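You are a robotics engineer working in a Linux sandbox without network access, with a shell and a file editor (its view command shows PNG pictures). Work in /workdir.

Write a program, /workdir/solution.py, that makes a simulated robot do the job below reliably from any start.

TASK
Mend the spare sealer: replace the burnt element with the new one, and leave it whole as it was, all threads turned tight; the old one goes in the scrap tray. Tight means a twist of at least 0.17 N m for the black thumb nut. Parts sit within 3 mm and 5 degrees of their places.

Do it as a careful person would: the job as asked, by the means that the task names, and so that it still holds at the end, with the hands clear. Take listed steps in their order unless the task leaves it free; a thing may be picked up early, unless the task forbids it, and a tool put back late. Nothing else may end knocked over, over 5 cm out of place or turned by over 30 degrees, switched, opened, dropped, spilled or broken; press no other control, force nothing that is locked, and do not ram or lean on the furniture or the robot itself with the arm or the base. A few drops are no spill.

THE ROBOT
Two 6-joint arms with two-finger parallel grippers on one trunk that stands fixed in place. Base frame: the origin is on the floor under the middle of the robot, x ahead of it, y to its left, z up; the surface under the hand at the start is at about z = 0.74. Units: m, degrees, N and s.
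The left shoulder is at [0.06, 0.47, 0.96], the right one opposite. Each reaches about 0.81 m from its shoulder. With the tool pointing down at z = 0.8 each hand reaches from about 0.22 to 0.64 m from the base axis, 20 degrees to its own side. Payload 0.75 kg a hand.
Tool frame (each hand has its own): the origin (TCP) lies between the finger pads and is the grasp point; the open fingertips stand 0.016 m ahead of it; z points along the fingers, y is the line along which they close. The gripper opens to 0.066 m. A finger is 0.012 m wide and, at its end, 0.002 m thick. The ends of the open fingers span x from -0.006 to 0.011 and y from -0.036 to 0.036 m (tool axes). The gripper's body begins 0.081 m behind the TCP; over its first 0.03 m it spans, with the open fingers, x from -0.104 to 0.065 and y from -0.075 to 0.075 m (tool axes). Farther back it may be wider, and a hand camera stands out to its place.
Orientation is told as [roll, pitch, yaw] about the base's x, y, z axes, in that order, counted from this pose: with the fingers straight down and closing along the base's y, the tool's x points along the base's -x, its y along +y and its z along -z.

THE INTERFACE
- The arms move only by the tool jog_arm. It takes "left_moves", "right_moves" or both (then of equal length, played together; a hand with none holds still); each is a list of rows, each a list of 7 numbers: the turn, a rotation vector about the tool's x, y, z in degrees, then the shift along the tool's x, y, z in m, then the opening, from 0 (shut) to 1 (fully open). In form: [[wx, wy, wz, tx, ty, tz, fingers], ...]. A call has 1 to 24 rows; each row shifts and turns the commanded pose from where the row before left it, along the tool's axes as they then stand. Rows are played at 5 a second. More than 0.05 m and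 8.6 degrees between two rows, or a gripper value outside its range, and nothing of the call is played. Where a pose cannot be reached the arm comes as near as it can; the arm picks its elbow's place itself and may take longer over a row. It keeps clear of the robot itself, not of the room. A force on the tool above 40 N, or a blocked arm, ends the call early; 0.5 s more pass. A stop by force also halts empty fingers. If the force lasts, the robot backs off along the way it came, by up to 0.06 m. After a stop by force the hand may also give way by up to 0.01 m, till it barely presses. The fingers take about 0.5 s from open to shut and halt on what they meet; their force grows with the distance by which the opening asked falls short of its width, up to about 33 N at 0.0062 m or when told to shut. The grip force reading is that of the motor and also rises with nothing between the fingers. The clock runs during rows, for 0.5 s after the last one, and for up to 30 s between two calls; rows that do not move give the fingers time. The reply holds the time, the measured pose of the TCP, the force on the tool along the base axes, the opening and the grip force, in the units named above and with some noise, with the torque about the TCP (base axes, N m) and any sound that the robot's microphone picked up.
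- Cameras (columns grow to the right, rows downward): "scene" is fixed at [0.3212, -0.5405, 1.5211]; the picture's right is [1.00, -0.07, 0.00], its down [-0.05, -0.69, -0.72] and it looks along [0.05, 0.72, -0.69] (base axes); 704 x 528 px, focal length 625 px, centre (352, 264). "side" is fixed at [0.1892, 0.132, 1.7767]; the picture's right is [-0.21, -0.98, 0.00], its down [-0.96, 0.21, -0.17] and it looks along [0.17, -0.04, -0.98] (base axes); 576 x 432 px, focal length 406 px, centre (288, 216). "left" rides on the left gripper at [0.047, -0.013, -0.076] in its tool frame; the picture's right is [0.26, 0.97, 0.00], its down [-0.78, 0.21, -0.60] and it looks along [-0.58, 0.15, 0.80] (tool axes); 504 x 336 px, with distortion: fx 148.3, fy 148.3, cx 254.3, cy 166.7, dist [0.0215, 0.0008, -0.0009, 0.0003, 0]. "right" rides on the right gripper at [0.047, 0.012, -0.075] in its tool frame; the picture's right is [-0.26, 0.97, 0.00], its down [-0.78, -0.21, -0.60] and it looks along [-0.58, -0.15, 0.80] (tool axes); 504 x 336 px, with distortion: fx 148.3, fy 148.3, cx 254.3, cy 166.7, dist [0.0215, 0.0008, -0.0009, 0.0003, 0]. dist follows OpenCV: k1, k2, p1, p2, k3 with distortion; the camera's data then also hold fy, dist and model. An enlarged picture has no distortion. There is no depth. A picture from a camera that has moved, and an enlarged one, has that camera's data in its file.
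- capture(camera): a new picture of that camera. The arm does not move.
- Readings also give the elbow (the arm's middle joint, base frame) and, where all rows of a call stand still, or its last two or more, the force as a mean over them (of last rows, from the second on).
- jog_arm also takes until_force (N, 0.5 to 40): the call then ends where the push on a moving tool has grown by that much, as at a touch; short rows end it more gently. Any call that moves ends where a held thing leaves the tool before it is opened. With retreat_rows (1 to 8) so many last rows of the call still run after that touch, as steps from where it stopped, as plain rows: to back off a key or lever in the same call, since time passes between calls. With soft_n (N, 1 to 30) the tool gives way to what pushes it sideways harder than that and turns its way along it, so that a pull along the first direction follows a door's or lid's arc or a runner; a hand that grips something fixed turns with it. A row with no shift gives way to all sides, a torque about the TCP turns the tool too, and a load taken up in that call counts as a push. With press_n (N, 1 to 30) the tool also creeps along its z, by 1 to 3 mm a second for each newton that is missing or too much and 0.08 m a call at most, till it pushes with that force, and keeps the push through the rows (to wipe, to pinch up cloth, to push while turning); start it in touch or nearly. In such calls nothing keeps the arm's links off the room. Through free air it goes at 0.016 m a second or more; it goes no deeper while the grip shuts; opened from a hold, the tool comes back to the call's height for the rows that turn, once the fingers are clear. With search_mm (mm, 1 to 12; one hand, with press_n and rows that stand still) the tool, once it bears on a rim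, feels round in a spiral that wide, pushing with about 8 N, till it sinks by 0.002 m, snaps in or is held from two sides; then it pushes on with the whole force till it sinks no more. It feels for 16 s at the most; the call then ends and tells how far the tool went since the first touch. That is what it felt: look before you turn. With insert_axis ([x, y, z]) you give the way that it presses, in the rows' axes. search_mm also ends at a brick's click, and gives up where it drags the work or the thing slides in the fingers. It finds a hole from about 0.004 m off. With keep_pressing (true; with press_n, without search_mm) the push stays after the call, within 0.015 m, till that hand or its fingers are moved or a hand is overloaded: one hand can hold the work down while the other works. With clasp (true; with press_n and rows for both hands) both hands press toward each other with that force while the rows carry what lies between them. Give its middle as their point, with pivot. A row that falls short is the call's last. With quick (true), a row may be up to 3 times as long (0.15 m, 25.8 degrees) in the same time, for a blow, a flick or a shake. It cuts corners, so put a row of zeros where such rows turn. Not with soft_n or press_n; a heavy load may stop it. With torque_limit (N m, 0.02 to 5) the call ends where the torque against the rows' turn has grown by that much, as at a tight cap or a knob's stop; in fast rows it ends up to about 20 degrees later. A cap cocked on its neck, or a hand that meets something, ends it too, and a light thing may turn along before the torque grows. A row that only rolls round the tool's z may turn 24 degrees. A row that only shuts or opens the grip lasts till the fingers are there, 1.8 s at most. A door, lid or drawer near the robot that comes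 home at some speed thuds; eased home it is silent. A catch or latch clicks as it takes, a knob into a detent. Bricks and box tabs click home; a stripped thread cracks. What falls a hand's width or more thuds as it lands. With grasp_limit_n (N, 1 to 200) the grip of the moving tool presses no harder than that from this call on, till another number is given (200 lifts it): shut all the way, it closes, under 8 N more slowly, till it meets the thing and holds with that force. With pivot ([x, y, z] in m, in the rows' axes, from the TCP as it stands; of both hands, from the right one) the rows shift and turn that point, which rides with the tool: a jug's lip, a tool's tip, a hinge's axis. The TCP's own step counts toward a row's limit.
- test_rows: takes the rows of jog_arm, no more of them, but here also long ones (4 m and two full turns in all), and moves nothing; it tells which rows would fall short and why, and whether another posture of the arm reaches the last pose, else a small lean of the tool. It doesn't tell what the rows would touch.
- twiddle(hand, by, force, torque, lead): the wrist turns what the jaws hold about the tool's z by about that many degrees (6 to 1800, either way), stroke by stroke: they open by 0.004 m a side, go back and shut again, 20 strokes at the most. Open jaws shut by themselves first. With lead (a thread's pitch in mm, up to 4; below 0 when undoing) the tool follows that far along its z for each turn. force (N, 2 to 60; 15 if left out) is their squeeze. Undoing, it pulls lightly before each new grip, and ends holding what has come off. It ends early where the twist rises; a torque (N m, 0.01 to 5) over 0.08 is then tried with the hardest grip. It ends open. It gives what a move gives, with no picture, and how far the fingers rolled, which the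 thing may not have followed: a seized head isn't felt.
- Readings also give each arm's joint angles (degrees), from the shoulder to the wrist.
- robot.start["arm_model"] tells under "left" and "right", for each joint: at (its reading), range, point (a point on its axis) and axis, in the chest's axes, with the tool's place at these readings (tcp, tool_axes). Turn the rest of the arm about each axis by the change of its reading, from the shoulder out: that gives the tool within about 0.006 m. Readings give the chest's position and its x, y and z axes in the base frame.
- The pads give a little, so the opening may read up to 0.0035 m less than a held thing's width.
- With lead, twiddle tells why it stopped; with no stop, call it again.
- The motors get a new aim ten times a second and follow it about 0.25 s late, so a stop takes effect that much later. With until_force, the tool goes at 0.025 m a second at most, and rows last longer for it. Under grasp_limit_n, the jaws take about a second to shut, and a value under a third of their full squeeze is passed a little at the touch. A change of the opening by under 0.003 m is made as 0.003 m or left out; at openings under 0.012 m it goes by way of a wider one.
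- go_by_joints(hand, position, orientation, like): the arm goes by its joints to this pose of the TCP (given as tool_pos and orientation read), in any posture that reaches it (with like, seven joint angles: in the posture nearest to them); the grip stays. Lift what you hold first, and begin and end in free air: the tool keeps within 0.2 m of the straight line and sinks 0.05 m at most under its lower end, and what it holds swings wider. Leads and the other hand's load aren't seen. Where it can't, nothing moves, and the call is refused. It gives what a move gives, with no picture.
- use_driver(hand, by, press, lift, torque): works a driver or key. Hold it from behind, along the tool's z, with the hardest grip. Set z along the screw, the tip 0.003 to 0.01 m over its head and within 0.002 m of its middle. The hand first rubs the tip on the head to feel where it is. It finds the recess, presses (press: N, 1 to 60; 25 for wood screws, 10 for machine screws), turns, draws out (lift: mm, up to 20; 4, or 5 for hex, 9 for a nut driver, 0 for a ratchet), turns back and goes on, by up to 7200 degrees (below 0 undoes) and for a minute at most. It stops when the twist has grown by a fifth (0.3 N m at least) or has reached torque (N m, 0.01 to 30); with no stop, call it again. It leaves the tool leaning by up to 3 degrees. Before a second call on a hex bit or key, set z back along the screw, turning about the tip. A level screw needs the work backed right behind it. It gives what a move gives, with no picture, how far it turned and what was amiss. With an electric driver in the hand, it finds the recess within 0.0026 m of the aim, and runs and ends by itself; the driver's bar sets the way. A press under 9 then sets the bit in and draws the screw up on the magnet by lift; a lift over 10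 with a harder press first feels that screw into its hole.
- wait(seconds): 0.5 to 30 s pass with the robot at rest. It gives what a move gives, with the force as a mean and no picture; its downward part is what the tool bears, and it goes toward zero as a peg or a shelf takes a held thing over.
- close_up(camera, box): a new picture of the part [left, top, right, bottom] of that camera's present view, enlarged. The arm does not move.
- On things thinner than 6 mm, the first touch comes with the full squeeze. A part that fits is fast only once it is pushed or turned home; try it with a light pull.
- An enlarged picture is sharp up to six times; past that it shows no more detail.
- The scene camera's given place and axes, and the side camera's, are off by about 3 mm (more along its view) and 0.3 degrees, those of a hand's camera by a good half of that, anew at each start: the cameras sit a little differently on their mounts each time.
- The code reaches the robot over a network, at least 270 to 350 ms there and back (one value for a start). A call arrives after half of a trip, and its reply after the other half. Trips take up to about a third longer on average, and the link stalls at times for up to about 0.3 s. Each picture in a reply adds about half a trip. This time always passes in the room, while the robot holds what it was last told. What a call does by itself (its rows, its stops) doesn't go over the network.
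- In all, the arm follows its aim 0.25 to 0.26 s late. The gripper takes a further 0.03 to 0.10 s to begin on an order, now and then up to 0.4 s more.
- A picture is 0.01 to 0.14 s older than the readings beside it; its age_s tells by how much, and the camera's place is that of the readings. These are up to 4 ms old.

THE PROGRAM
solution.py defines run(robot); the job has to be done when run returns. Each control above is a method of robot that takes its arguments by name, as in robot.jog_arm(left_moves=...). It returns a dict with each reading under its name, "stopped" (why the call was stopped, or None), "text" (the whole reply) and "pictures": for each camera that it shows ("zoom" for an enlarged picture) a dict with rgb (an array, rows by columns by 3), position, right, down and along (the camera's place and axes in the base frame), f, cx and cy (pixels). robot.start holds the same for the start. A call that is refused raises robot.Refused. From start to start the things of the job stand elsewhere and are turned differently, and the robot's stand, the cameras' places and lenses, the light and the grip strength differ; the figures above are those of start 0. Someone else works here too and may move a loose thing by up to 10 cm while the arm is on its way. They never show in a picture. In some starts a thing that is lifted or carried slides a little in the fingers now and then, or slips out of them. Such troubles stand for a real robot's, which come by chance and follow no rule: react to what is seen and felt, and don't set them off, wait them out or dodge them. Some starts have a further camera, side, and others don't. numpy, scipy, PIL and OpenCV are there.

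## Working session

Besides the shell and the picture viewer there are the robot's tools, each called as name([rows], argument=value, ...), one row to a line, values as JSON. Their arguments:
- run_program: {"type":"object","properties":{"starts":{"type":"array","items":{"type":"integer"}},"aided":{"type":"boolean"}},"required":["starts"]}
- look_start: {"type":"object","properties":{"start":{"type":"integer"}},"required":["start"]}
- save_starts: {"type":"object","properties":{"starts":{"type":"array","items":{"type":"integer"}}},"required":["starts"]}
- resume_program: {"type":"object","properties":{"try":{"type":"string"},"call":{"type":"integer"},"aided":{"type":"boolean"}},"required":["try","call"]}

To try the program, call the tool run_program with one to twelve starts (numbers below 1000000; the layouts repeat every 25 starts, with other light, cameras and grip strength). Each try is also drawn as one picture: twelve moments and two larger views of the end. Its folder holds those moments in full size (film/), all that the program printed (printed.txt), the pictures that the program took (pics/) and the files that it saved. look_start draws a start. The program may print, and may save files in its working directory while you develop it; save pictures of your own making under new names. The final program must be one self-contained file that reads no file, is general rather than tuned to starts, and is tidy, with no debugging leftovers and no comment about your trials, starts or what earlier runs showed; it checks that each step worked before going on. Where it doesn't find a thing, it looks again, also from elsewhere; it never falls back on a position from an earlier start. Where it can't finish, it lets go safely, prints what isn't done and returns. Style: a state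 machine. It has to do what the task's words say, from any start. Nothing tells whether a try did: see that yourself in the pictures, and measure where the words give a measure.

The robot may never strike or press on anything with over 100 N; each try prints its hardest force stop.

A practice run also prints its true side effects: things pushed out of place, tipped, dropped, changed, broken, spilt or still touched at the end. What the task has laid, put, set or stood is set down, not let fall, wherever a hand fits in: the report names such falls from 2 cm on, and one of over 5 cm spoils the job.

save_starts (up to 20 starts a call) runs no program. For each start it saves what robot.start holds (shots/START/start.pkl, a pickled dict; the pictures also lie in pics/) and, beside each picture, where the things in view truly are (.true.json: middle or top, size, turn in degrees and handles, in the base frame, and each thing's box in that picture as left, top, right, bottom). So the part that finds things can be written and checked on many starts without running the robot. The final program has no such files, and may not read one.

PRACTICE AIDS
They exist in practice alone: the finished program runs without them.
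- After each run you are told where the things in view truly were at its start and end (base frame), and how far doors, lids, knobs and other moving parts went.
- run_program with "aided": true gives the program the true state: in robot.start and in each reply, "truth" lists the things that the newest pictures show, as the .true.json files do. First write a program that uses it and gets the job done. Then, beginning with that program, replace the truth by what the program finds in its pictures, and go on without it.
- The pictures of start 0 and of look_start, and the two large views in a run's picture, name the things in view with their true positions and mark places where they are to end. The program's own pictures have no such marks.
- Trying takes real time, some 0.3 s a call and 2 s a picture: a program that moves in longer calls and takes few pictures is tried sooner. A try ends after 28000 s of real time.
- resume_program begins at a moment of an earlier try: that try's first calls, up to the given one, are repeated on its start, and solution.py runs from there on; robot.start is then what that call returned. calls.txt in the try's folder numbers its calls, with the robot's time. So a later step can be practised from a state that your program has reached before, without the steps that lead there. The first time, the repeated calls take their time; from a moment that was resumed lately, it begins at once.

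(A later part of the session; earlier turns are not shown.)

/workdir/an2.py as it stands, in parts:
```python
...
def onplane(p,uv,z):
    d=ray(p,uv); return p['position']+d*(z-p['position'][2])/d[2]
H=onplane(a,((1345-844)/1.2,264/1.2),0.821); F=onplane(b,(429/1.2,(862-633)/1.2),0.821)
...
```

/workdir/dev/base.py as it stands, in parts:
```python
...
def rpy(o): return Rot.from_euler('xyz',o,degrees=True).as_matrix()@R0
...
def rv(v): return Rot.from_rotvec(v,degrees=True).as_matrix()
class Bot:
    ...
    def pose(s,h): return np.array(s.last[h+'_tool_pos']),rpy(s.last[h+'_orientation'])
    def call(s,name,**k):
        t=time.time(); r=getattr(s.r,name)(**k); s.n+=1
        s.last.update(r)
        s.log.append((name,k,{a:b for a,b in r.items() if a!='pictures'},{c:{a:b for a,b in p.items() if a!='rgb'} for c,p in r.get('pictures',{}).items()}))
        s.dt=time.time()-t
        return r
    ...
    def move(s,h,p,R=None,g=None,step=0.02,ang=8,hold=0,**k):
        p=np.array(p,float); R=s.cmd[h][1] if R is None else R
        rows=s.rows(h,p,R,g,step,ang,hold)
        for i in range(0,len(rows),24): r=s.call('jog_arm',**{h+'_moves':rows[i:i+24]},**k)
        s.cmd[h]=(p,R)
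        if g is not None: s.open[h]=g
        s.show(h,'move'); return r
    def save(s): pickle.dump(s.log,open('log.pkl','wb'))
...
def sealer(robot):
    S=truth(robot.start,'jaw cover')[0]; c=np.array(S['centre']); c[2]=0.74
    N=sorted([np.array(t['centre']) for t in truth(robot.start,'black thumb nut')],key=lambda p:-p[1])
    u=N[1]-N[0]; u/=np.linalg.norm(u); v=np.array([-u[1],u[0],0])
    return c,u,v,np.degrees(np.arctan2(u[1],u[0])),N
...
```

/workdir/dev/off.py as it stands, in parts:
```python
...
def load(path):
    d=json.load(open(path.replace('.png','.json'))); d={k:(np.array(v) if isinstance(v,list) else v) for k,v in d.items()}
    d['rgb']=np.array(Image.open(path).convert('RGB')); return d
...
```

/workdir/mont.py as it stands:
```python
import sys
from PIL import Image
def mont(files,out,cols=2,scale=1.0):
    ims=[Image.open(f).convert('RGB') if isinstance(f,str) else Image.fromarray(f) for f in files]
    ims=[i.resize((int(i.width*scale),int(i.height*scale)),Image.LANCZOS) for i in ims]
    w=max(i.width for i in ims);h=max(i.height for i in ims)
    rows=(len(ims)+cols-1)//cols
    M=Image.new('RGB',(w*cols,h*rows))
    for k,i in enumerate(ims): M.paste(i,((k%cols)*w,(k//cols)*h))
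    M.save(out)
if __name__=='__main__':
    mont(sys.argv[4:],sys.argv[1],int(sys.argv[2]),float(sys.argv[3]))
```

View /tmp/a.png

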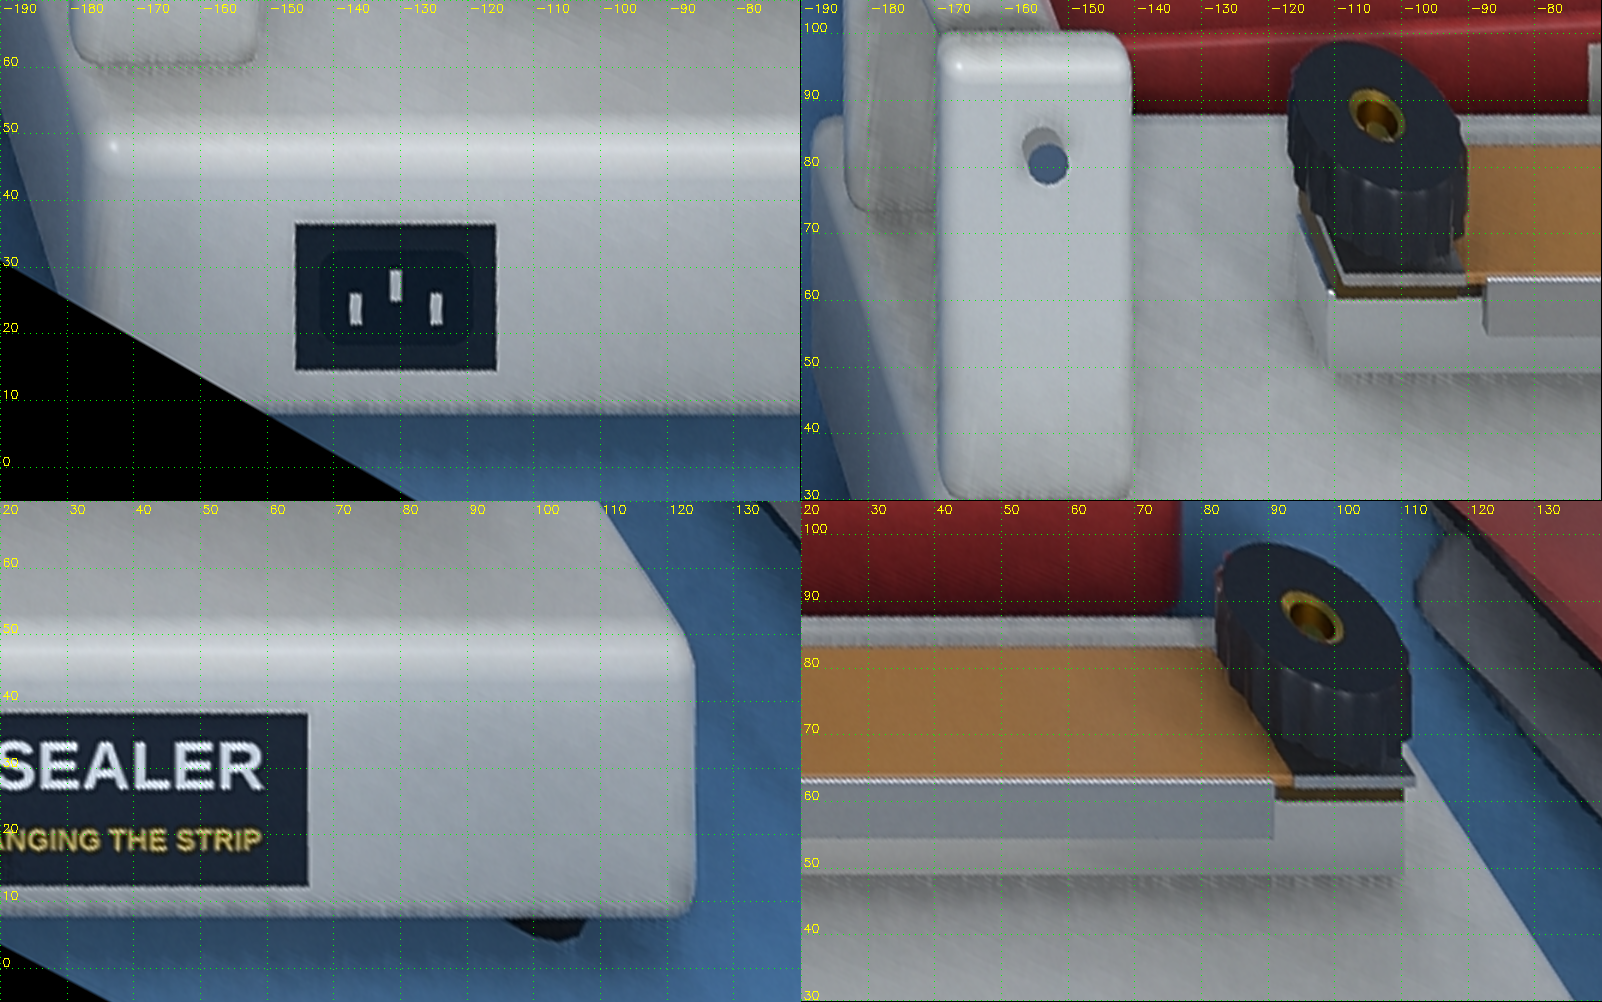

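```bash
cd /workdir; cat > dev/vis.py <<'EOF'
EX, EY, EZ = np.eye(3)
LUM, WARM, SAT, GOLD = np.eye(4)

def unit(v):
    v = np.asarray(v, float)
    return v / np.linalg.norm(v, axis=-1, keepdims=True)

def frame(R=np.eye(3), p=(0, 0, 0)):
    T = np.eye(4); T[:3, :3] = R; T[:3, 3] = p
    return T

def turn(w): return cv2.Rodrigues(np.asarray(w, float))[0]
def turn_of(R): return Rot.from_matrix(R).as_rotvec()
def twist(x): return frame(turn(x[3:6]), x[:3])
def untwist(T): return np.r_[T[:3, 3], turn_of(T[:3, :3])]
def flat(x, y, yaw, z): return frame(turn(EZ * yaw), (x, y, z))
def inv(T): return frame(T[:3, :3].T, -T[:3, :3].T @ T[:3, 3])
def apply(T, P): return np.asarray(P) @ T[:3, :3].T + T[:3, 3]

class View:
    def __init__(self, pic):
        self.rgb = np.asarray(pic["rgb"])
        self.f, self.c = pic["f"], np.array([pic["cx"], pic["cy"]]) - 0.5
        R = np.array([pic["right"], pic["down"], pic["along"]]).T
        self.pose = frame(Rot.from_matrix(R).as_matrix(), pic["position"])
        self.size = np.array(self.rgb.shape[1::-1])
        lg = np.log(cv2.GaussianBlur(self.rgb.astype(np.float32), (0, 0), 0.7) + 12)
        r, g, b = lg[..., 0], lg[..., 1], lg[..., 2]
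        self.maps = np.dstack([(r + g + b) / 3, r - b, np.hypot(r - b, 1.15 * (g - (r + b) / 2)), g - b])
        self.mask = np.ones(self.rgb.shape[:2], np.uint8)
    def pixels(self, P):
        return P[..., :2] / np.maximum(P[..., 2:], 1e-3) * self.f + self.c
    def sees(self, uv, margin=2):
        ok = ((uv > margin) & (uv < self.size - 1 - margin)).all(-1)
        i = np.clip(uv, 0, self.size - 1).astype(int)
        return ok & (self.mask[i[..., 1], i[..., 0]] > 0)
    def at(self, uv):
        uv = uv.astype(np.float32)
        return cv2.remap(self.maps, uv[..., 0], uv[..., 1], cv2.INTER_LINEAR, borderMode=cv2.BORDER_REPLICATE)

def edge(P, tangent, out, rise, weight=1.0):
    """Rows of: point, tangent, outward direction, what rises outward, weight."""
    P = np.atleast_2d(P); n = len(P)
    return np.hstack([P] + [np.broadcast_to(v, (n, k)) for v, k in ((tangent, 3), (out, 3), (rise, 4), (weight, 1))])

def line(a, b, out, rise, n, weight=1.0):
    a, b = np.array(a, float), np.array(b, float)
    return edge(a + ((np.arange(n) + 0.5) / n)[:, None] * (b - a), unit(b - a), out, rise, weight)

def arc(centre, r, rise, n, mid=0.0, half=np.pi, weight=1.0):
    a = mid + half * ((np.arange(n) + 0.5) * 2 / n - 1)
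    out = np.c_[np.cos(a), np.sin(a), 0 * a]
    return edge(np.asarray(centre) + r * out, np.cross(EZ, out), out, rise, weight)

def rounded_outline(lo, hi, r, eye, rise, pitch):
    lo, hi = np.array(lo) + r, np.array(hi) - r
    rows = []
    for k in range(3):
        i, j = (k + 1) % 3, (k + 2) % 3
        for si in (-1, 1):
            for sj in (-1, 1):
                a = np.array(lo); a[i] = (lo, hi)[si > 0][i]; a[j] = (lo, hi)[sj > 0][j]
                d = eye - a; d[k] = 0; dist = np.linalg.norm(d); d /= dist
                axis = np.eye(3)[k]
                for s in (-1, 1):
                    n = s * np.cross(axis, d) * np.sqrt(max(0, 1 - (r / dist) ** 2)) + d * r / dist
                    if n[i] * si >= 0 and n[j] * sj >= 0:
                        b = a.copy(); b[k] = hi[k]
                        rows.append(line(a + r * n, b + r * n, n, rise, max(2, round((hi[k] - lo[k]) / pitch))))
    return np.vstack(rows)

def hidden(P, eye, lo, hi):
    """Which points lie behind the box, as seen from eye."""
    d = P - eye; d = np.where(np.abs(d) < 1e-9, 1e-9, d)
    t0, t1 = (np.array(lo) - eye) / d, (np.array(hi) - eye) / d
    near, far = np.minimum(t0, t1).max(1), np.maximum(t0, t1).min(1)
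    return (near < far) & (near < 1) & (far > 0)

def normals(view, T, E):
    P = apply(T, E[:, :3]); uv = view.pixels(P)
    t = view.pixels(P + 1e-4 * E[:, 3:6] @ T[:3, :3].T) - uv
    o = view.pixels(P + 1e-4 * E[:, 6:9] @ T[:3, :3].T) - uv
    t /= np.linalg.norm(t, axis=1, keepdims=True) + 1e-12
    n = np.c_[t[:, 1], -t[:, 0]]
    n *= np.where((n * o).sum(1) < 0, -1, 1)[:, None]
    return uv, n, t, (P[:, 2] > 0.02) & view.sees(uv)

def profiles(view, uv, n, t, rise, reach):
    s = np.arange(-reach - 1, reach + 2)
    at = uv[:, None] + s[None, :, None] * n[:, None]
    v = sum(view.at(at + k * t[:, None]) for k in (-2, 0, 2)) / 3
    v = (v * rise[:, None]).sum(-1)
    g = v[:, 2:] - v[:, :-2]
    return np.where(view.sees(at[:, 1:-1], 0), g, 0)

def match(view, T, E, reach, floor=0.09):
    """Find each model edge in the picture, within reach pixels along its normal."""
    uv, n, t, ok = normals(view, T, E)
    E, uv, n, t = E[ok], uv[ok], n[ok], t[ok]
    if not len(E): return E, uv, n, np.zeros(0, bool)
    g = profiles(view, uv, n, t, E[:, 9:13], reach + 1)
    s = np.arange(-reach, reach + 1)
    mid = g[:, 1:-1]
    peak = (mid >= g[:, :-2]) & (mid >= g[:, 2:])
    k = (np.where(peak, mid, 0) * (1 - 0.5 * (s / reach) ** 2)).argmax(1)
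    i = np.arange(len(E)); a, b, c = g[i, k], g[i, k + 1], g[i, k + 2]
    off = s[k] + np.clip(0.5 * (c - a) / np.maximum(2 * b - a - c, 1e-6), -0.5, 0.5)
    return E, uv + off[:, None] * n, n, peak[i, k] & (b > floor)
EOF
cat > dev/cal.py <<'EOF'
exec(open('/workdir/dev/off.py').read()); exec(open('/workdir/dev/vis.py').read())
D=dict(bx0=-.175,bx1=.125,by=.036,bz0=.004,bz1=.048,br=.004,cz=.0665,cy=.009,cx=.092,nz=.081,nr=.012,nb=.069,ring=.0038,lx0=-.035,lx1=.065,lz0=.012,lz1=.038,sx0=-.145,sx1=-.115,sz0=.014,sz1=.036)
def nut_edges(D,c,eye):
    d=eye-c; a=np.arctan2(d[1],d[0]); half=np.arccos(min(1,D['nr']/np.hypot(*d[:2])))
    c=np.array(c,float)
    E=[arc(c+EZ*D['nz'],D['ring'],-GOLD,16),arc(c+EZ*D['nz'],D['nr'],LUM,16,a+np.pi,np.pi-half,0.5)]
    return np.vstack(E)
def sealer_edges(D,eye):
    E=[rounded_outline((D['bx0'],-D['by'],D['bz0']),(D['bx1'],D['by'],D['bz1']),D['br'],eye,SAT,0.0049)]
    for s in(-1,1):
        E.append(line((-.085,s*D['cy'],D['cz']),(.085,s*D['cy'],D['cz']),s*EY,-WARM,40))
    if eye[1]<-0.045:
        for p in'ls':
            x0,x1,z0,z1=[D[p+k] for k in('x0','x1','z0','z1')]; y=-D['by']
            E+=[line((x0,y,z0),(x1,y,z0),-EZ,LUM,8),line((x0,y,z1),(x1,y,z1),EZ,LUM,8),line((x0,y,z0),(x0,y,z1),-EX,LUM,4),line((x1,y,z0),(x1,y,z1),EX,LUM,4)]
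    E=np.vstack(E); P=E[:,:3]
    hid=hidden(P,eye,(-.176,-.026,.048),(-.142,.026,.113))|hidden(P,eye,(-.3,-.018,.1),(-.14,.018,.36))|hidden(P,eye,(-.11,-.0085,.048),(.11,.0085,.066))
    for s in(-1,1): hid|=hidden(P,eye,(s*.1-.012,-.012,.068),(s*.1+.012,.012,.081))
    E[hid,13]=0
    return np.vstack([E]+[nut_edges(D,(s*.1,0,0),eye) for s in(-1,1)])
def draw(view,T,E,img=None,found=None,k=1):
    img=cv2.resize(view.rgb,None,fx=k,fy=k,interpolation=cv2.INTER_CUBIC) if img is None else img
    uv,n,t,ok=normals(view,T,E)
    for p,tt in zip(uv[ok&(E[:,13]>0)],t[ok&(E[:,13]>0)]):
        a=((p+0.5)*k-0.5-tt*2)*16; b=((p+0.5)*k-0.5+tt*2)*16
        cv2.line(img,tuple(a.astype(int).tolist()),tuple(b.astype(int).tolist()),(0,255,0),1,cv2.LINE_AA,4)
    return img
def darkmask(v):
    m=(cv2.GaussianBlur(v.rgb,(0,0),1).max(-1)<62).astype(np.uint8)
    n,l,s,_=cv2.connectedComponentsWithStats(cv2.morphologyEx(m,cv2.MORPH_OPEN,np.ones((5,5))))
    big=np.isin(l,[i for i in range(1,n) if s[i,4]>6000]).astype(np.uint8)
    v.mask=1-cv2.dilate(big,np.ones((7,7)))
def bundle(groups,D,keys,model,reaches=(25,15,8,5,3,3,2,2),verbose=True):
    # groups: list of dict(views,T (camera<-object)), each with own pose
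    from scipy.optimize import least_squares
    for reach in reaches:
        M=[]
        for g in groups:
            eye=inv(g['T'])[:3,3]; g['eye']=eye; E=model(D,eye); E=np.c_[E,np.arange(len(E))]; E=E[E[:,13]>0]
            for v in g['views']:
                e,uv,n,ok=match(v,g['T'],E,reach); M.append((g,v,e[ok,14].astype(int),e[ok,13],uv[ok],n[ok]))
        ks=keys if reach<=8 else []
        def res(x):
            D2=dict(D); D2.update({k:D[k]+x[6*len(groups)+i] for i,k in enumerate(ks)}); out=[]
            for i,g in enumerate(groups):
                g['E']=model(D2,g['eye']); g['T2']=g['T']@twist(x[6*i:6*i+6])
            for g,v,idx,w,uv,n in M:
                out.append(((v.pixels(apply(g['T2'],g['E'][np.minimum(idx,len(g['E'])-1),:3]))-uv)*n).sum(1)*w)
            pr=np.r_[np.tile([100,100,100,10,10,10],len(groups)),np.full(len(ks),500)]*x
            return np.r_[np.concatenate(out),pr]
        r=least_squares(res,np.zeros(6*len(groups)+len(ks)),loss='cauchy',f_scale=reach/4,x_scale=1e-3,max_nfev=8,diff_step=None)
        res(r.x)
        for g in groups: g['T']=g['T2']
        for i,k in enumerate(ks): D[k]+=r.x[6*len(groups)+i]
        if verbose: print(reach,len(r.fun),np.median(np.abs(r.fun)).round(2))
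    return D
EOF
cat > an3.py <<'EOF'
exec(open('dev/cal.py').read())
from mont import mont
def S(H,F): 
    H,F=np.array(H),np.array(F); return flat(*(H+F)/2,np.arctan2(*(F-H)[::-1]),0.74)
S9=S((.466,.222),(.505,.026)); S4=S((.463,-.002),(.497,-.199)); S0=S((.461,.202),(.448,.002))
G=[]
def add(S,P,names,hand=False):
    V=[View(load(f'runs/{P}/pics/{n:03d}_zoom.png')) for n in names]
    if hand: [darkmask(v) for v in V]
    G.append(dict(views=V,T=inv(V[0].pose)@S,S=S))
add(S9,'004_start9',[8,9,10]);add(S9,'004_start9',[12,13,14]);add(S4,'004_start4',[6,7,8]);add(S4,'004_start4',[10,11,12]);add(S0,'002_start0',[7]);add(S0,'002_start0',[9])
keys=[k for k in D if k not in('nz',)]
bundle(G,D,keys,sealer_edges)
print({k:round(v*1000,2) for k,v in D.items()})
for g in G: print(untwist(inv(g['S'])@g['views'][0].pose@g['T'])*[1e3,1e3,1e3,57,57,57])
mont([draw(v,g['T'],sealer_edges(D,g['eye'])) for g in G[:4] for v in g['views'][1:]],'/tmp/a.png',3,0.9)
pickle.dump(D,open('D.pkl','wb'))
EOF
time python3 an3.py
```

```text
25 2892 0.68
15 3116 0.57
8 3111 0.34
5 3098 0.32
3 3092 0.32
3 3092 0.32
2 3083 0.31
2 3084 0.29
{'bx0': np.float64(-175.37), 'bx1': np.float64(125.22), 'by': np.float64(36.32), 'bz0': np.float64(4.55), 'bz1': np.float64(47.22), 'br': np.float64(4.49), 'cz': np.float64(66.47), 'cy': np.float64(9.59), 'cx': np.float64(92.0), 'nz': 81.0, 'nr': np.float64(11.35), 'nb': np.float64(69.0), 'ring': np.float64(3.96), 'lx0': np.float64(-34.75), 'lx1': np.float64(64.94), 'lz0': np.float64(12.48), 'lz1': np.float64(38.42), 'sx0': np.float64(-144.83), 'sx1': np.float64(-115.2), 'sz0': np.float64(14.38), 'sz1': np.float64(36.23)}
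[-0.8956  1.4635  2.4178  1.0686 -0.5029 -0.02  ]
[-1.6413 -0.1722 -2.7006  0.4621 -0.1603  0.2204]
[ -6.9742 -11.2893  -4.9448  -0.8221   0.3216  -0.1982]
[-3.4291  1.2412  4.6516  0.6802 -0.0602  0.0833]
[ 6.8817  1.9438 -4.1625  0.6011  0.0842  0.1913]
[ 2.9268 -1.8846  4.6452  0.1811  0.024   0.1034]
real	0m24.751s
user	0m27.804s
sys	0m0.292s
```

View /tmp/a.png

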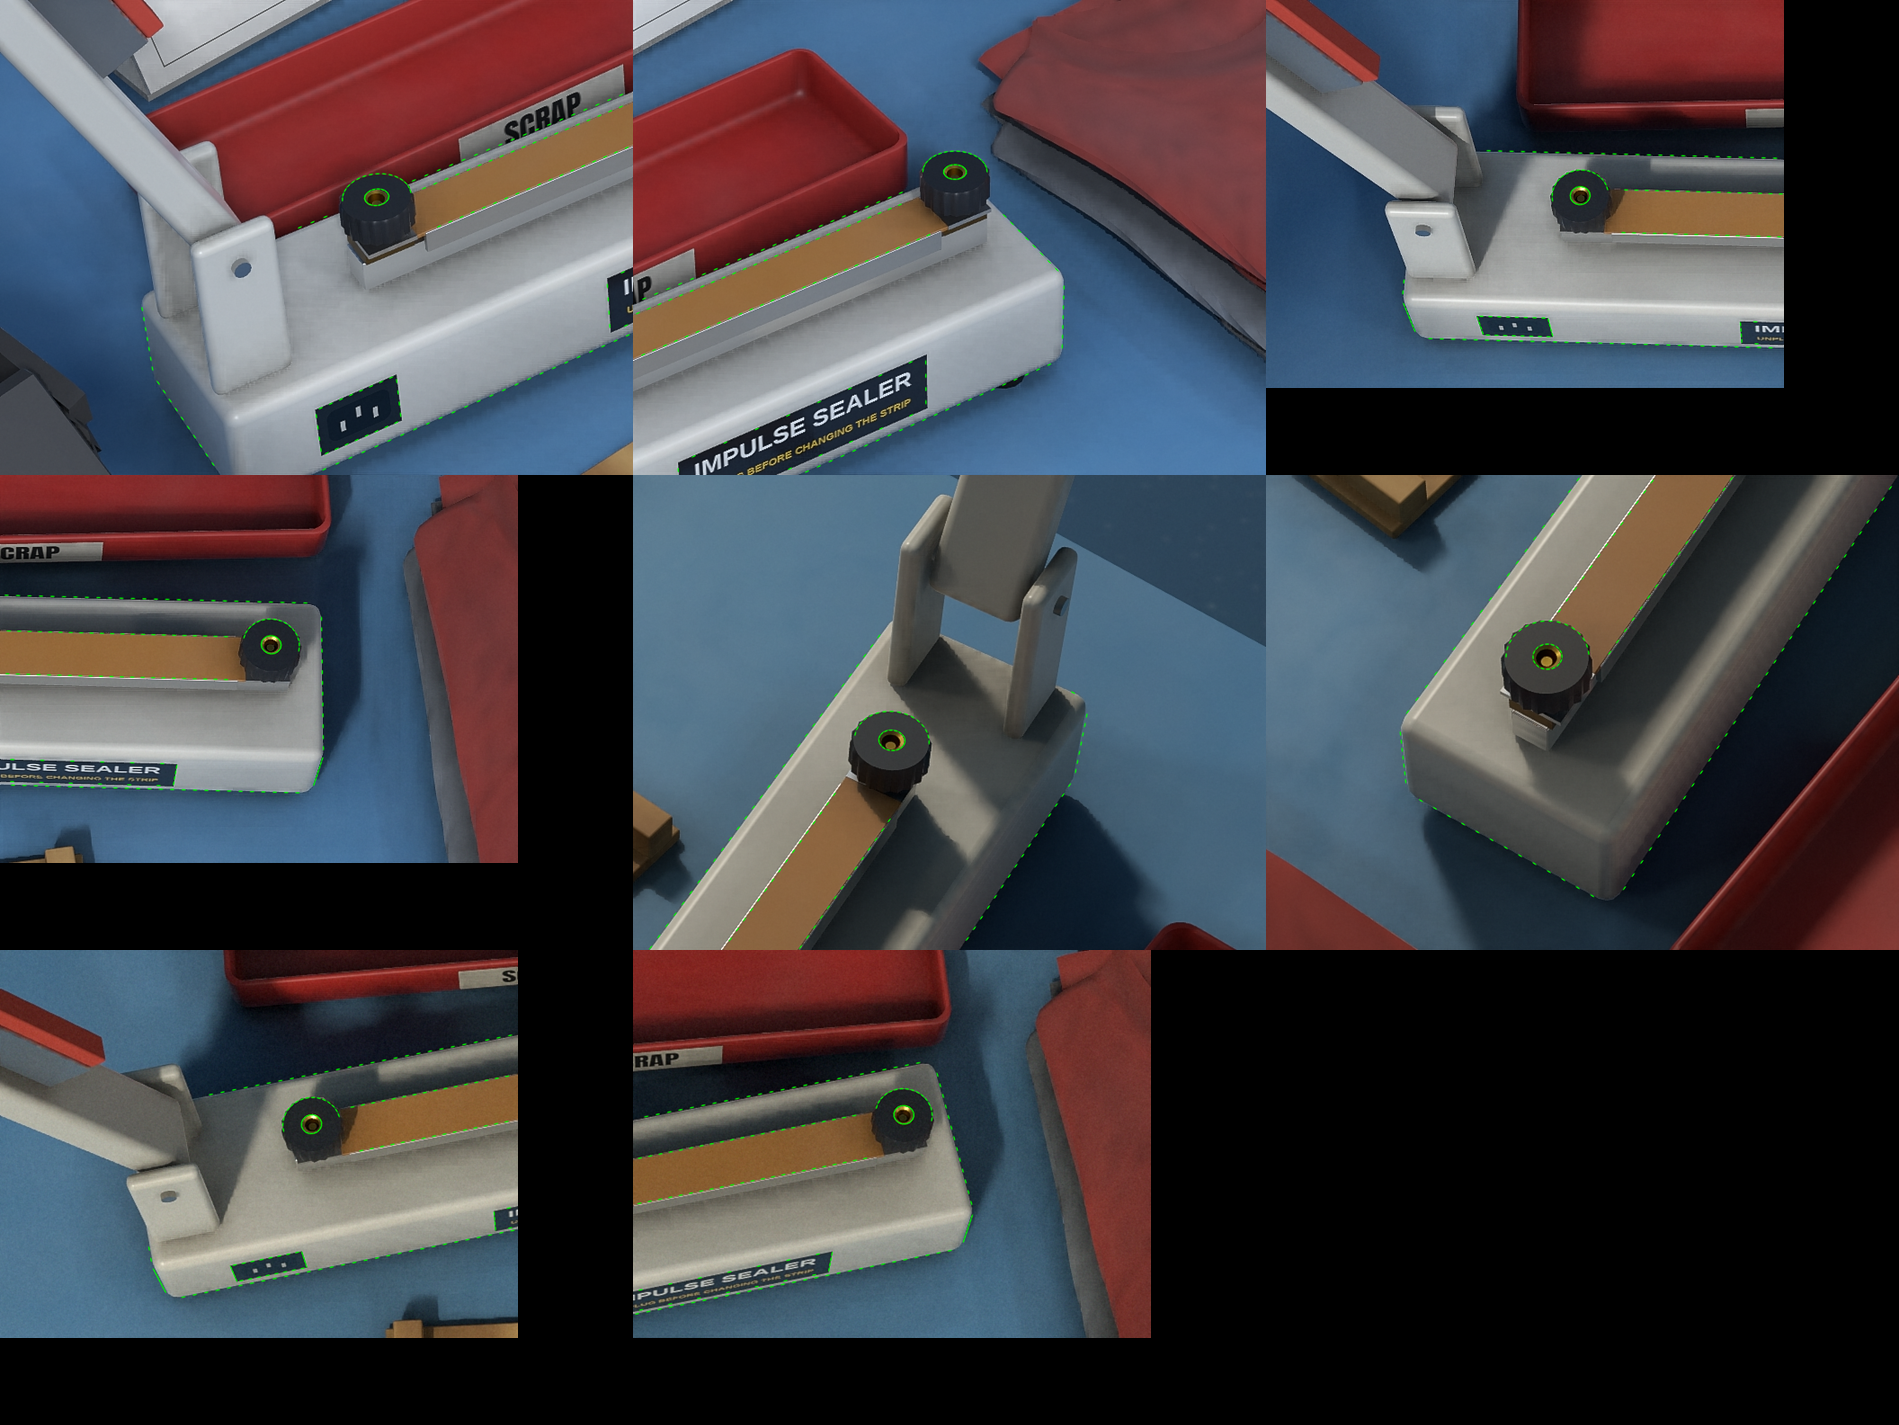

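```bash
cd /workdir; cat > dev/e5.py <<'EOF'
def run(robot):
    b=Bot(robot); b.show=lambda *a:None
    c,u,v,yaw,N=sealer(robot)
    b.move('left',[0.22,b.cmd['left'][0][1],1.05],rpy([0,0,0]))
    b.move('left',[0.22,0.4,1.05],rpy([0,0,0]))
    b.move('right',[0.25,-0.4,1.05],rpy([0,0,0]))
    rng=np.random.default_rng(1)
    def shot(h):
        b.call('close_up',camera=h,box=[0,0,504,336])
        b.call('close_up',camera=h,box=[126,30,378,198])
    for h,s in(('left',1),('right',-1)):
        sh=np.array([0.06,0.47*s,0])
        b.move(h,[0.33,c[1]-0.02,1.0],rpy([0,0,0]))
        for g in(1,0.6,0.3):
            b.move(h,b.cmd[h][0],g=g,hold=3); b.call('close_up',camera=h,box=[189,110,315,194])
        b.move(h,b.cmd[h][0],g=1,hold=1)
        for i in range(14):
            p=c+u*rng.uniform(-0.04,0.1)+v*rng.uniform(-0.04,0.0); p[2]=rng.uniform(0.87,0.95)
            R=rpy([0,0,yaw+90+rng.uniform(-90,30)*s])
            d=p-sh; d[2]=0; r=np.linalg.norm(d); d/=r
            lean=np.degrees(np.arcsin(np.clip((r-0.56)/0.2,0,0.6)))+rng.uniform(-3,8)
            R=rv(np.cross(d,[0,0,1])*lean)@rv(rng.normal(0,3,3))@R
            b.move(h,p,R); shot(h)
            if i%4==3:
                for k in range(2):
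                    e=rng.normal(0,1,3); e*=0.015/np.linalg.norm(e)
                    b.move(h,p+e,rv(rng.normal(0,3,3))@R); b.move(h,p,R); shot(h)
        b.move(h,[0.3,c[1],1.0],rpy([0,0,0]))
        b.move(h,[0.22,0.4*s,1.05],rpy([0,0,0]))
    b.save()
EOF
cat dev/base.py dev/e5.py > solution.py
```

```text
(no output)
```

run_program(starts=[1,5,7,11], aided=true)

```text
start 1: the program ran to its end; ended at 179 s after 155 calls; force stops 0; side effects: none; picture: runs/007_start1/film.png
truly, at the start (base frame, m): spare sealer middle [0.453, -0.01, 0.796], turned -98.0 degrees; new element middle [0.261, -0.065, 0.758], turned -98.0 degrees; jaw cover middle [0.449, -0.035, 0.802], turned -98.0 degrees; black thumb nut middle [0.463, 0.064, 0.814], turned -98.0 degrees; black thumb nut middle [0.436, -0.134, 0.814], turned -98.0 degrees; scrap tray top [0.562, -0.067, 0.744], turned -92.0 degrees; spare sealer arm middle [0.48, 0.189, 0.985], turned to 115.0 degrees (shut 0.0, open 115.0); strip rest middle [0.305, -0.071, 0.748], turned -98.0 degrees; folded red t-shirt middle [0.428, -0.337, 0.771], turned -91.0 degrees; folded grey t-shirt middle [0.425, -0.334, 0.75], turned -94.0 degrees; scrap tray middle [0.562, -0.067, 0.753], turned -92.0 degrees
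truly, at the end (base frame, m): spare sealer middle [0.453, -0.01, 0.796], turned -98.0 degrees; new element middle [0.261, -0.065, 0.758], turned -98.0 degrees; jaw cover middle [0.449, -0.035, 0.802], turned -98.0 degrees; black thumb nut middle [0.463, 0.064, 0.814], turned -98.0 degrees; black thumb nut middle [0.436, -0.134, 0.814], turned -98.0 degrees; scrap tray top [0.562, -0.067, 0.744], turned -92.0 degrees; yellow t-shirt middle [0.339, -0.573, 0.77], its own corners (two of the hem, then the upper outer ends) [[0.262, -0.549, 0.742], [0.327, -0.601, 0.744], [0.323, -0.658, 0.741], [0.288, -0.482, 0.741]], the middle of its top edge [0.436, -0.602, 0.749], 17% lying open; folded red t-shirt middle [0.428, -0.337, 0.771], turned -91.0 degrees; spare sealer arm middle [0.48, 0.189, 0.985], turned to 115.0 degrees (shut 0.0, open 115.0); folded grey t-shirt middle [0.425, -0.334, 0.75], turned -94.0 degrees
truly, parts that move: spare sealer arm turns from 0 (shut) to 115 (open) degrees: 115 at the start, 115 to 115 on the way, 115 at the end

start 5: the program ran to its end; ended at 174 s after 155 calls; force stops 0; side effects: none; picture: runs/007_start5/film.png
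truly, at the start (base frame, m): spare sealer middle [0.47, 0.082, 0.796], turned -91.0 degrees; new element middle [0.293, -0.013, 0.758], turned -84.0 degrees; jaw cover middle [0.47, 0.057, 0.802], turned -91.0 degrees; black thumb nut middle [0.471, 0.157, 0.814], turned -91.0 degrees; black thumb nut middle [0.469, -0.043, 0.814], turned -91.0 degrees; scrap tray top [0.589, 0.031, 0.744], turned -88.0 degrees; spare sealer arm middle [0.472, 0.283, 0.985], turned to 115.0 degrees (shut 0.0, open 115.0); strip rest middle [0.337, -0.008, 0.748], turned -84.0 degrees; folded red t-shirt middle [0.476, -0.249, 0.771], turned -87.0 degrees; folded grey t-shirt middle [0.473, -0.245, 0.75], turned -89.0 degrees; scrap tray middle [0.589, 0.031, 0.753], turned -88.0 degrees
truly, at the end (base frame, m): spare sealer middle [0.47, 0.082, 0.796], turned -91.0 degrees; new element middle [0.293, -0.013, 0.758], turned -84.0 degrees; jaw cover middle [0.47, 0.057, 0.802], turned -91.0 degrees; black thumb nut middle [0.471, 0.157, 0.814], turned -91.0 degrees; black thumb nut middle [0.469, -0.043, 0.814], turned -91.0 degrees; scrap tray top [0.589, 0.031, 0.744], turned -88.0 degrees; spare sealer arm middle [0.472, 0.283, 0.985], turned to 115.0 degrees (shut 0.0, open 115.0); yellow t-shirt middle [0.405, -0.491, 0.77], its own corners (two of the hem, then the upper outer ends) [[0.327, -0.472, 0.742], [0.395, -0.519, 0.744], [0.396, -0.577, 0.741], [0.347, -0.403, 0.741]], the middle of its top edge [0.504, -0.512, 0.749], 17% lying open; folded red t-shirt middle [0.476, -0.249, 0.771], turned -87.0 degrees; folded grey t-shirt middle [0.473, -0.245, 0.75], turned -89.0 degrees
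truly, parts that move: spare sealer arm turns from 0 (shut) to 115 (open) degrees: 115 at the start, 115 to 115 on the way, 115 at the end

start 7: the program ran to its end; ended at 191 s after 155 calls; force stops 0; side effects: none; picture: runs/007_start7/film.png
truly, at the start (base frame, m): spare sealer middle [0.468, 0.073, 0.796], turned -89.0 degrees; new element middle [0.304, 0.101, 0.758], turned -92.0 degrees; jaw cover middle [0.468, 0.048, 0.802], turned -89.0 degrees; black thumb nut middle [0.467, 0.148, 0.814], turned -89.0 degrees; black thumb nut middle [0.47, -0.052, 0.814], turned -89.0 degrees; scrap tray top [0.586, 0.046, 0.744], turned -91.0 degrees; spare sealer arm middle [0.465, 0.274, 0.985], turned to 115.0 degrees (shut 0.0, open 115.0); strip rest middle [0.348, 0.099, 0.748], turned -92.0 degrees; folded red t-shirt middle [0.461, -0.229, 0.771], turned -89.0 degrees; folded grey t-shirt middle [0.458, -0.226, 0.75], turned -92.0 degrees; scrap tray middle [0.586, 0.046, 0.753], turned -91.0 degrees; yellow t-shirt middle [0.379, -0.468, 0.77], its own corners (two of the hem, then the upper outer ends) [[0.302, -0.446, 0.742], [0.368, -0.496, 0.744], [0.366, -0.553, 0.741], [0.325, -0.378, 0.741]], the middle of its top edge [0.477, -0.493, 0.749], 17% lying open
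truly, at the end (base frame, m): spare sealer middle [0.468, 0.073, 0.796], turned -89.0 degrees; new element middle [0.304, 0.101, 0.758], turned -92.0 degrees; jaw cover middle [0.468, 0.048, 0.802], turned -89.0 degrees; black thumb nut middle [0.467, 0.148, 0.814], turned -89.0 degrees; black thumb nut middle [0.47, -0.052, 0.814], turned -89.0 degrees; scrap tray top [0.586, 0.046, 0.744], turned -91.0 degrees; spare sealer arm middle [0.465, 0.274, 0.985], turned to 115.0 degrees (shut 0.0, open 115.0); yellow t-shirt middle [0.379, -0.468, 0.77], its own corners (two of the hem, then the upper outer ends) [[0.302, -0.446, 0.742], [0.368, -0.496, 0.744], [0.366, -0.553, 0.741], [0.325, -0.378, 0.741]], the middle of its top edge [0.477, -0.493, 0.749], 17% lying open; folded red t-shirt middle [0.461, -0.229, 0.771], turned -89.0 degrees; folded grey t-shirt middle [0.458, -0.226, 0.75], turned -92.0 degrees; strip rest middle [0.348, 0.099, 0.748], turned -92.0 degrees
truly, parts that move: spare sealer arm turns from 0 (shut) to 115 (open) degrees: 115 at the start, 115 to 115 on the way, 115 at the end

start 11: the program ran to its end; ended at 186 s after 157 calls; force stops 0; side effects: none; picture: runs/007_start11/film.png
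truly, at the start (base frame, m): spare sealer middle [0.467, -0.069, 0.796], turned -91.0 degrees; new element middle [0.288, -0.046, 0.758], turned -97.0 degrees; jaw cover middle [0.467, -0.094, 0.802], turned -91.0 degrees; black thumb nut middle [0.468, 0.006, 0.814], turned -91.0 degrees; black thumb nut middle [0.465, -0.194, 0.814], turned -91.0 degrees; scrap tray top [0.589, -0.103, 0.744], turned -94.0 degrees; spare sealer arm middle [0.471, 0.132, 0.985], turned to 115.0 degrees (shut 0.0, open 115.0); strip rest middle [0.332, -0.051, 0.748], turned -97.0 degrees; folded red t-shirt middle [0.446, -0.369, 0.771], turned -93.0 degrees; folded grey t-shirt middle [0.443, -0.365, 0.75], turned -96.0 degrees; scrap tray middle [0.589, -0.103, 0.753], turned -94.0 degrees; yellow t-shirt middle [0.348, -0.602, 0.77], its own corners (two of the hem, then the upper outer ends) [[0.273, -0.575, 0.742], [0.335, -0.629, 0.744], [0.33, -0.686, 0.741], [0.3, -0.509, 0.741]], the middle of its top edge [0.444, -0.634, 0.749], 17% lying open
truly, at the end (base frame, m): spare sealer middle [0.498, -0.059, 0.796], turned -77.0 degrees; new element middle [0.288, -0.046, 0.758], turned -97.0 degrees; jaw cover middle [0.503, -0.083, 0.802], turned -77.0 degrees; black thumb nut middle [0.481, 0.014, 0.814], turned -77.0 degrees; black thumb nut middle [0.526, -0.18, 0.814], turned -77.0 degrees; scrap tray top [0.604, -0.098, 0.744], turned -88.0 degrees; folded red t-shirt middle [0.446, -0.369, 0.771], turned -93.0 degrees; yellow t-shirt middle [0.348, -0.602, 0.77], its own corners (two of the hem, then the upper outer ends) [[0.273, -0.575, 0.742], [0.335, -0.629, 0.744], [0.33, -0.686, 0.741], [0.3, -0.509, 0.741]], the middle of its top edge [0.444, -0.634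, 0.749], 17% lying open; folded grey t-shirt middle [0.443, -0.365, 0.75], turned -96.0 degrees; spare sealer arm middle [0.452, 0.137, 0.985], turned to 115.0 degrees (shut 0.0, open 115.0)
truly, parts that move: spare sealer arm turns from 0 (shut) to 115 (open) degrees: 115 at the start, 115 to 115 on the way, 115 at the end
```

```bash
cd /workdir; ls runs
```

```text
002_start0
003_start0
004_start4
004_start9
005_start4
006_start4
007_start1
007_start11
007_start5
007_start7
```

```bash
cd /workdir; cat > an4.py <<'EOF'
exec(open('dev/cal.py').read())
D=pickle.load(open('D.pkl','rb'))
def fit1(V,T,E_of,reaches=(24,14,8,5,3,2)):
    for reach in reaches:
        E=E_of(inv(T)[:3,3]); E=E[E[:,13]>0]
        M=[(v,)+match(v,T,E,max(2,int(reach*v.f/300))) for v in V]
        for it in range(4):
            A=np.diag([1e4]*3+[1e2]*3).astype(float); g=np.zeros(6); cnt=0;tot=0
            for v,e,uv,n,ok in M:
                tot+=len(e); e,uv,n=e[ok],uv[ok],n[ok]
                P=apply(T,e[:,:3]); r=((v.pixels(P)-uv)*n).sum(1)
                d=v.f/P[:,2:]*np.c_[n,-(n*P[:,:2]).sum(1)/P[:,2]]
                J=np.c_[d,np.cross(P,d)]; s=max(0.5,reach*v.f/300/4)
                w=e[:,13]/(1+(r/s)**2)**2/0.25
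                A+=J.T@(J*w[:,None]); g+=J.T@(w*r); cnt+=(np.abs(r)<1).sum()
            T=twist(-np.linalg.solve(A,g))@T
    return T,cnt,tot,np.linalg.inv(A)
def pics_of(run):
    L=pickle.load(open(run+'/log.pkl','rb')); fs=sorted(glob.glob(run+'/pics/*_zoom.png')); out=[];k=0;last={}
    for n,kw,r,p in L:
        last.update(r)
        if 'zoom' in p: out.append((fs[k],kw,dict(last))); k+=1
    return out
if __name__=='__main__':
  res={}
  for s in(1,5,7,11):
    run=f'runs/007_start{s}'; ps=pics_of(run); st=pickle.load(open(f'shots/{s}/start.pkl','rb'))
    N=sorted([t['centre'] for t in json.load(open(f'shots/{s}/pics/000_side.true.json'))['things'] if 'nut' in t['name']],key=lambda p:-p[1]); H,F=np.array(N)[:,:2]
    S=flat(*(H+F)/2,np.arctan2(*(F-H)[::-1]),0.74); res[s]=[]
    print('start',s)
    for i,(f,kw,L) in enumerate(ps):
        if kw['box']!=[0,0,504,336]: continue
        h=kw['camera']; V=[View(load(f)),View(load(ps[i+1][0]))]; [darkmask(v) for v in V]
        best=None
        for w in [(0,0,0)]+[tuple(a*x) for x in np.eye(3) for a in(.05,-.05)]:
            o=fit1(V,twist(np.r_[0,0,0,w])@inv(V[0].pose)@S,lambda eye:sealer_edges(D,eye))
            if best is None or o[1]>best[1]: best=o
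            if o[1]>0.7*o[2]: break
        T,cnt,tot,C=best
        cam=S@inv(T); tool=frame(rpy(L[h+'_orientation']),L[h+'_tool_pos']); true=cam@inv(V[0].pose)@tool
        e=np.r_[true[:3,3]-tool[:3,3],turn_of(true[:3,:3]@tool[:3,:3].T)]*[1e3,1e3,1e3,57.3,57.3,57.3]
        sc=[t['centre'] for t in L['truth'] if t['name']=='spare sealer']
        print(h[0],f[-12:-9],cnt,tot,e.round(1),np.array(L[h+'_joint angles'])[[0,1,3,4,5,6]].round(0),sc if s==11 else '')
        res[s].append(dict(h=h,cam=cam,read=V[0].pose,tool=tool,q=np.array(L[h+'_joint angles'])[[0,1,3,4,5,6]],cnt=cnt,tot=tot,C=C,sc=sc,f=f))
  pickle.dump(res,open('res7.pkl','wb'))
EOF
time python3 an4.py > /tmp/o.txt; awk '/start 5/{exit}1' /tmp/o.txt; awk '/start 11/{p=1}p' /tmp/o.txt | head -24
```

```text
start 1
l 016 314 349 [ 2.9  4.2  3.4 -2.2  2.7  1.6] [54. 40. 67. -3. 43. 74.] 
l 020 447 520 [ 2.2  4.   3.8 -2.3  3.3  1.2] [56. 37. 65. -0. 55. 25.] 
l 024 340 380 [ 1.3  2.6  3.3 -2.5  2.9  1.5] [ 50.  37.  69.   5.  57. -16.] 
l 027 236 255 [ 2.1  3.9  5.8 -2.1  2.7  1. ] [ 56.  48.  48.   8.  54. -17.] 
l 032 225 248 [ 2.1  4.8  5.6 -2.4  2.7  0.9] [ 55.  48.  48.   8.  54. -17.] 
l 036 232 244 [ 2.1  4.7  5.4 -2.5  2.7  0.8] [ 55.  48.  48.   8.  53. -17.] 
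l 040 307 351 [ 0.8  3.3  3.6 -2.   2.5  1.4] [ 55.  36.  67.  -0.  49. -28.] 
l 043 298 311 [ 5.8  6.6  4.5 -1.8  2.9  2. ] [58. 38. 77. -8. 23. 70.] 
l 047 481 536 [-1.8  2.3  3.8 -2.7  2.3  1. ] [49. 36. 62.  2. 70. 53.] 
l 051 278 298 [ 3.7  5.4  4.4 -2.2  2.9  1.3] [59. 41. 63.  0. 40. 72.] 
l 055 273 323 [ 5.8  5.   5.1 -2.1  3.4  1.2] [60. 43. 63.  0. 40. 72.] 
l 060 290 301 [ 3.7  4.9  4.9 -2.   2.9  1.4] [59. 42. 62. -1. 41. 72.] 
l 063 337 380 [ 1.8  2.7  3.1 -2.8  3.2  1.1] [51. 42. 60.  4. 62. -8.] 
l 067 481 559 [ 2.6  4.6  3.7 -2.3  3.2  1.1] [56. 39. 62. -2. 52. 40.] 
l 071 344 395 [ 2.2  2.4  2.5 -2.4  3.   1.5] [53. 39. 67. -1. 52. 76.] 
l 074 270 301 [ 4.3  5.8  4.6 -1.5  3.2  2.2] [57. 40. 71. -7. 31. 13.] 
l 079 257 294 [ 4.2  5.7  4.8 -1.4  3.1  2.3] [57. 42. 70. -7. 31. 12.] 
l 083 291 348 [ 4.1  5.7  4.6 -1.5  3.1  2.2] [58. 40. 71. -7. 31. 13.] 
l 087 236 269 [ 6.4  3.5  3.8 -1.5  2.7  2.4] [55. 36. 75.  7. 25. 20.] 
l 090 404 432 [ 3.3  4.2  5.  -2.   3.1  1.9] [55. 36. 76.  1. 39. 18.] 
r 107 231 260 [ 6.8  1.9 -3.6 -0.5  3.9 -0.1] [51. 42. 58. -4. 65.  1.] 
r 110 362 428 [ 0.7 -8.1 -3.5  1.7  3.   0.3] [47. 29. 72. -2. 75. 39.] 
r 114 343 396 [-1.  -7.6 -1.8  1.8  3.   0.4] [46. 29. 72. -1. 80. 54.] 
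r 117 305 358 [-0.9 -9.5 -0.5  1.9  3.3  0.7] [50. 44. 52. -1. 89. 81.] 
r 122 311 359 [-0.6 -8.6 -0.5  1.7  3.4  0.7] [50. 44. 51. -1. 89. 81.] 
r 126 327 368 [-0.6 -9.1 -0.9  1.8  3.4  0.7] [51. 44. 51. -1. 89. 81.] 
r 130 359 467 [ 2.3 -6.4 -0.7  1.6  3.   0.5] [49. 45. 54.  2. 78. -4.] 
r 133 373 450 [ 3.3 -5.7 -4.1  1.2  3.4 -0. ] [46. 29. 77. -3. 66. -6.] 
r 136 230 300 [ 1.4 -5.9 -1.3  1.   3.6  0.9] [47. 48. 43. -2. 93. 42.] 
r 140 216 286 [  6.6 -10.3  -6.6   0.8   5.3   0.4] [49. 48. 50.  1. 71. 29.] 
r 144 331 438 [ 4.2 -8.3 -3.2  1.1  3.6  0.5] [50. 47. 52.  0. 70. 29.] 
r 149 323 425 [ 4.  -7.9 -2.   1.2  3.3  0.5] [50. 49. 50.  1. 71. 28.] 
r 152 385 408 [ 2.4 -8.5 -1.3  1.3  3.2  0.6] [52. 49. 48.  0. 76. 46.] 
r 155 411 456 [ 1.5 -4.  -3.4  1.2  2.8  0.3] [ 46.  36.  66.  -0.  76. -32.] 
r 159 308 331 [ 4.2 -7.1 -1.9  0.8  3.3  0.5] [53. 46. 52.  1. 71. 20.] 
r 162 278 292 [ 0.1 -8.3 -1.7  1.1  3.4 -0.4] [48. 34. 77. -3. 68. 83.] 
r 167 250 262 [ 0.3 -7.7 -2.1  0.9  3.4 -0.5] [48. 32. 79. -3. 67. 83.] 
r 171 247 261 [ 0.3 -7.7 -2.2  0.9  3.4 -0.5] [48. 32. 79. -3. 67. 83.] 
r 174 313 408 [ 0.2 -7.5 -1.6  2.   2.9  0.4] [44. 32. 69.  1. 76. 44.] 
r 178 403 458 [ 1.6 -4.8 -3.1  1.6  2.8  0.3] [43. 26. 76.  2. 72.  1.] 
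start 11
l 018 299 356 [ 3.6  6.6  4.  -2.3 -0.8  0.5] [53. 38. 72.  0. 33. 78.] [[0.467, -0.069, 0.796]]
l 022 519 586 [ 2.9 -4.   4.9 -2.5 -0.5  0.4] [55. 32. 76.  2. 34. 31.] [[0.467, -0.069, 0.796]]
l 025 406 461 [ 2.7 -3.3  5.4 -2.2 -1.1  1.3] [ 50.  30.  87.  15.  29. -20.] [[0.467, -0.069, 0.796]]
l 029 264 296 [ 1.5 -8.2  3.  -2.8 -0.3 -0. ] [ 54.  54.  37.   9.  59. -11.] [[0.467, -0.069, 0.796]]
l 033 269 302 [ 1.1 -8.3  3.  -2.8 -0.4 -0. ] [ 54.  54.  37.   9.  59. -11.] [[0.467, -0.069, 0.796]]
l 038 274 300 [ 1.4 -8.6  3.  -2.7 -0.3 -0. ] [ 54.  54.  38.   9.  58. -11.] [[0.467, -0.069, 0.796]]
l 041 355 384 [ 0.5 -9.2  5.1 -2.1 -0.5  0.6] [ 53.  33.  76.   4.  32. -24.] [[0.467, -0.069, 0.796]]
l 045 367 397 [ 3.2 -1.1  5.9 -2.2 -0.6  0.5] [57. 39. 76. -4. 19. 72.] [[0.467, -0.069, 0.796]]
l 048 469 502 [ 3.7 -3.2  3.1 -2.5 -1.   0.5] [49. 28. 81.  6. 42. 55.] [[0.467, -0.069, 0.796]]
l 052 320 338 [ 2.5 -3.3  3.2 -2.5 -0.7  0.2] [58. 45. 56.  2. 44. 76.] [[0.467, -0.069, 0.796]]
l 056 379 402 [ 4.3 -3.8  3.1 -2.4 -0.2  0.2] [58. 47. 54.  2. 44. 76.] [[0.467, -0.069, 0.796]]
l 061 294 320 [ 2.9 -3.2  3.6 -2.5 -0.6  0.2] [58. 47. 54.  2. 44. 76.] [[0.467, -0.069, 0.796]]
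l 064 368 412 [ 2.4 -4.7  4.6 -2.4 -0.8  0.8] [51. 37. 76. 10. 37. -7.] [[0.467, -0.069, 0.796]]
l 068 437 481 [ 3.1 -4.5  4.1 -2.4 -0.4  0.2] [55. 37. 69.  0. 39. 45.] [[0.467, -0.069, 0.796]]
l 072 120 442 [ 53.2 -40.8  56.4  14.8  22.9  -3.3] [54. 33. 81.  2. 26. 77.] [[0.497, -0.059, 0.796]]
l 075 92 307 [ 43.1  -5.8 -13.3  -4.   15.  -13.3] [56. 42. 67. -4. 32. 17.] [[0.498, -0.059, 0.796]]
l 080 99 307 [ 53.3  -6.2 -34.3 -17.3  14.5 -23.7] [56. 44. 65. -3. 33. 15.] [[0.498, -0.059, 0.796]]
l 084 112 269 [ 53.7 -20.7 -22.   -4.5  18.7 -13.3] [56. 43. 67. -3. 32. 16.] [[0.498, -0.059, 0.796]]
l 088 101 332 [ 40.4   6.  -31.9 -13.1   3.3 -19.4] [54. 39. 69. 10. 27. 23.] [[0.498, -0.059, 0.796]]
l 091 122 454 [ 2.3 -5.5  1.7  5.   6.3 -4.6] [54. 34. 86. 10. 17. 17.] [[0.498, -0.059, 0.796]]
r 109 72 419 [ -5.1 -10.7   0.1   4.4   1.2   1.9] [ 46.  42.  56.  -3.  75. -12.] [[0.498, -0.059, 0.796]]
r 113 180 473 [173.8  87.3 -41.1 -27.1  67.2 -10.9] [39. 24. 79. -2. 72. 24.] [[0.498, -0.059, 0.796]]
r 116 60 486 [154.1  86.3  50.  -17.9  49.3 -11.2] [38. 24. 79. -1. 77. 39.] [[0.498, -0.059, 0.796]]
real	0m17.872s
user	0m17.753s
sys	0m0.419s
```

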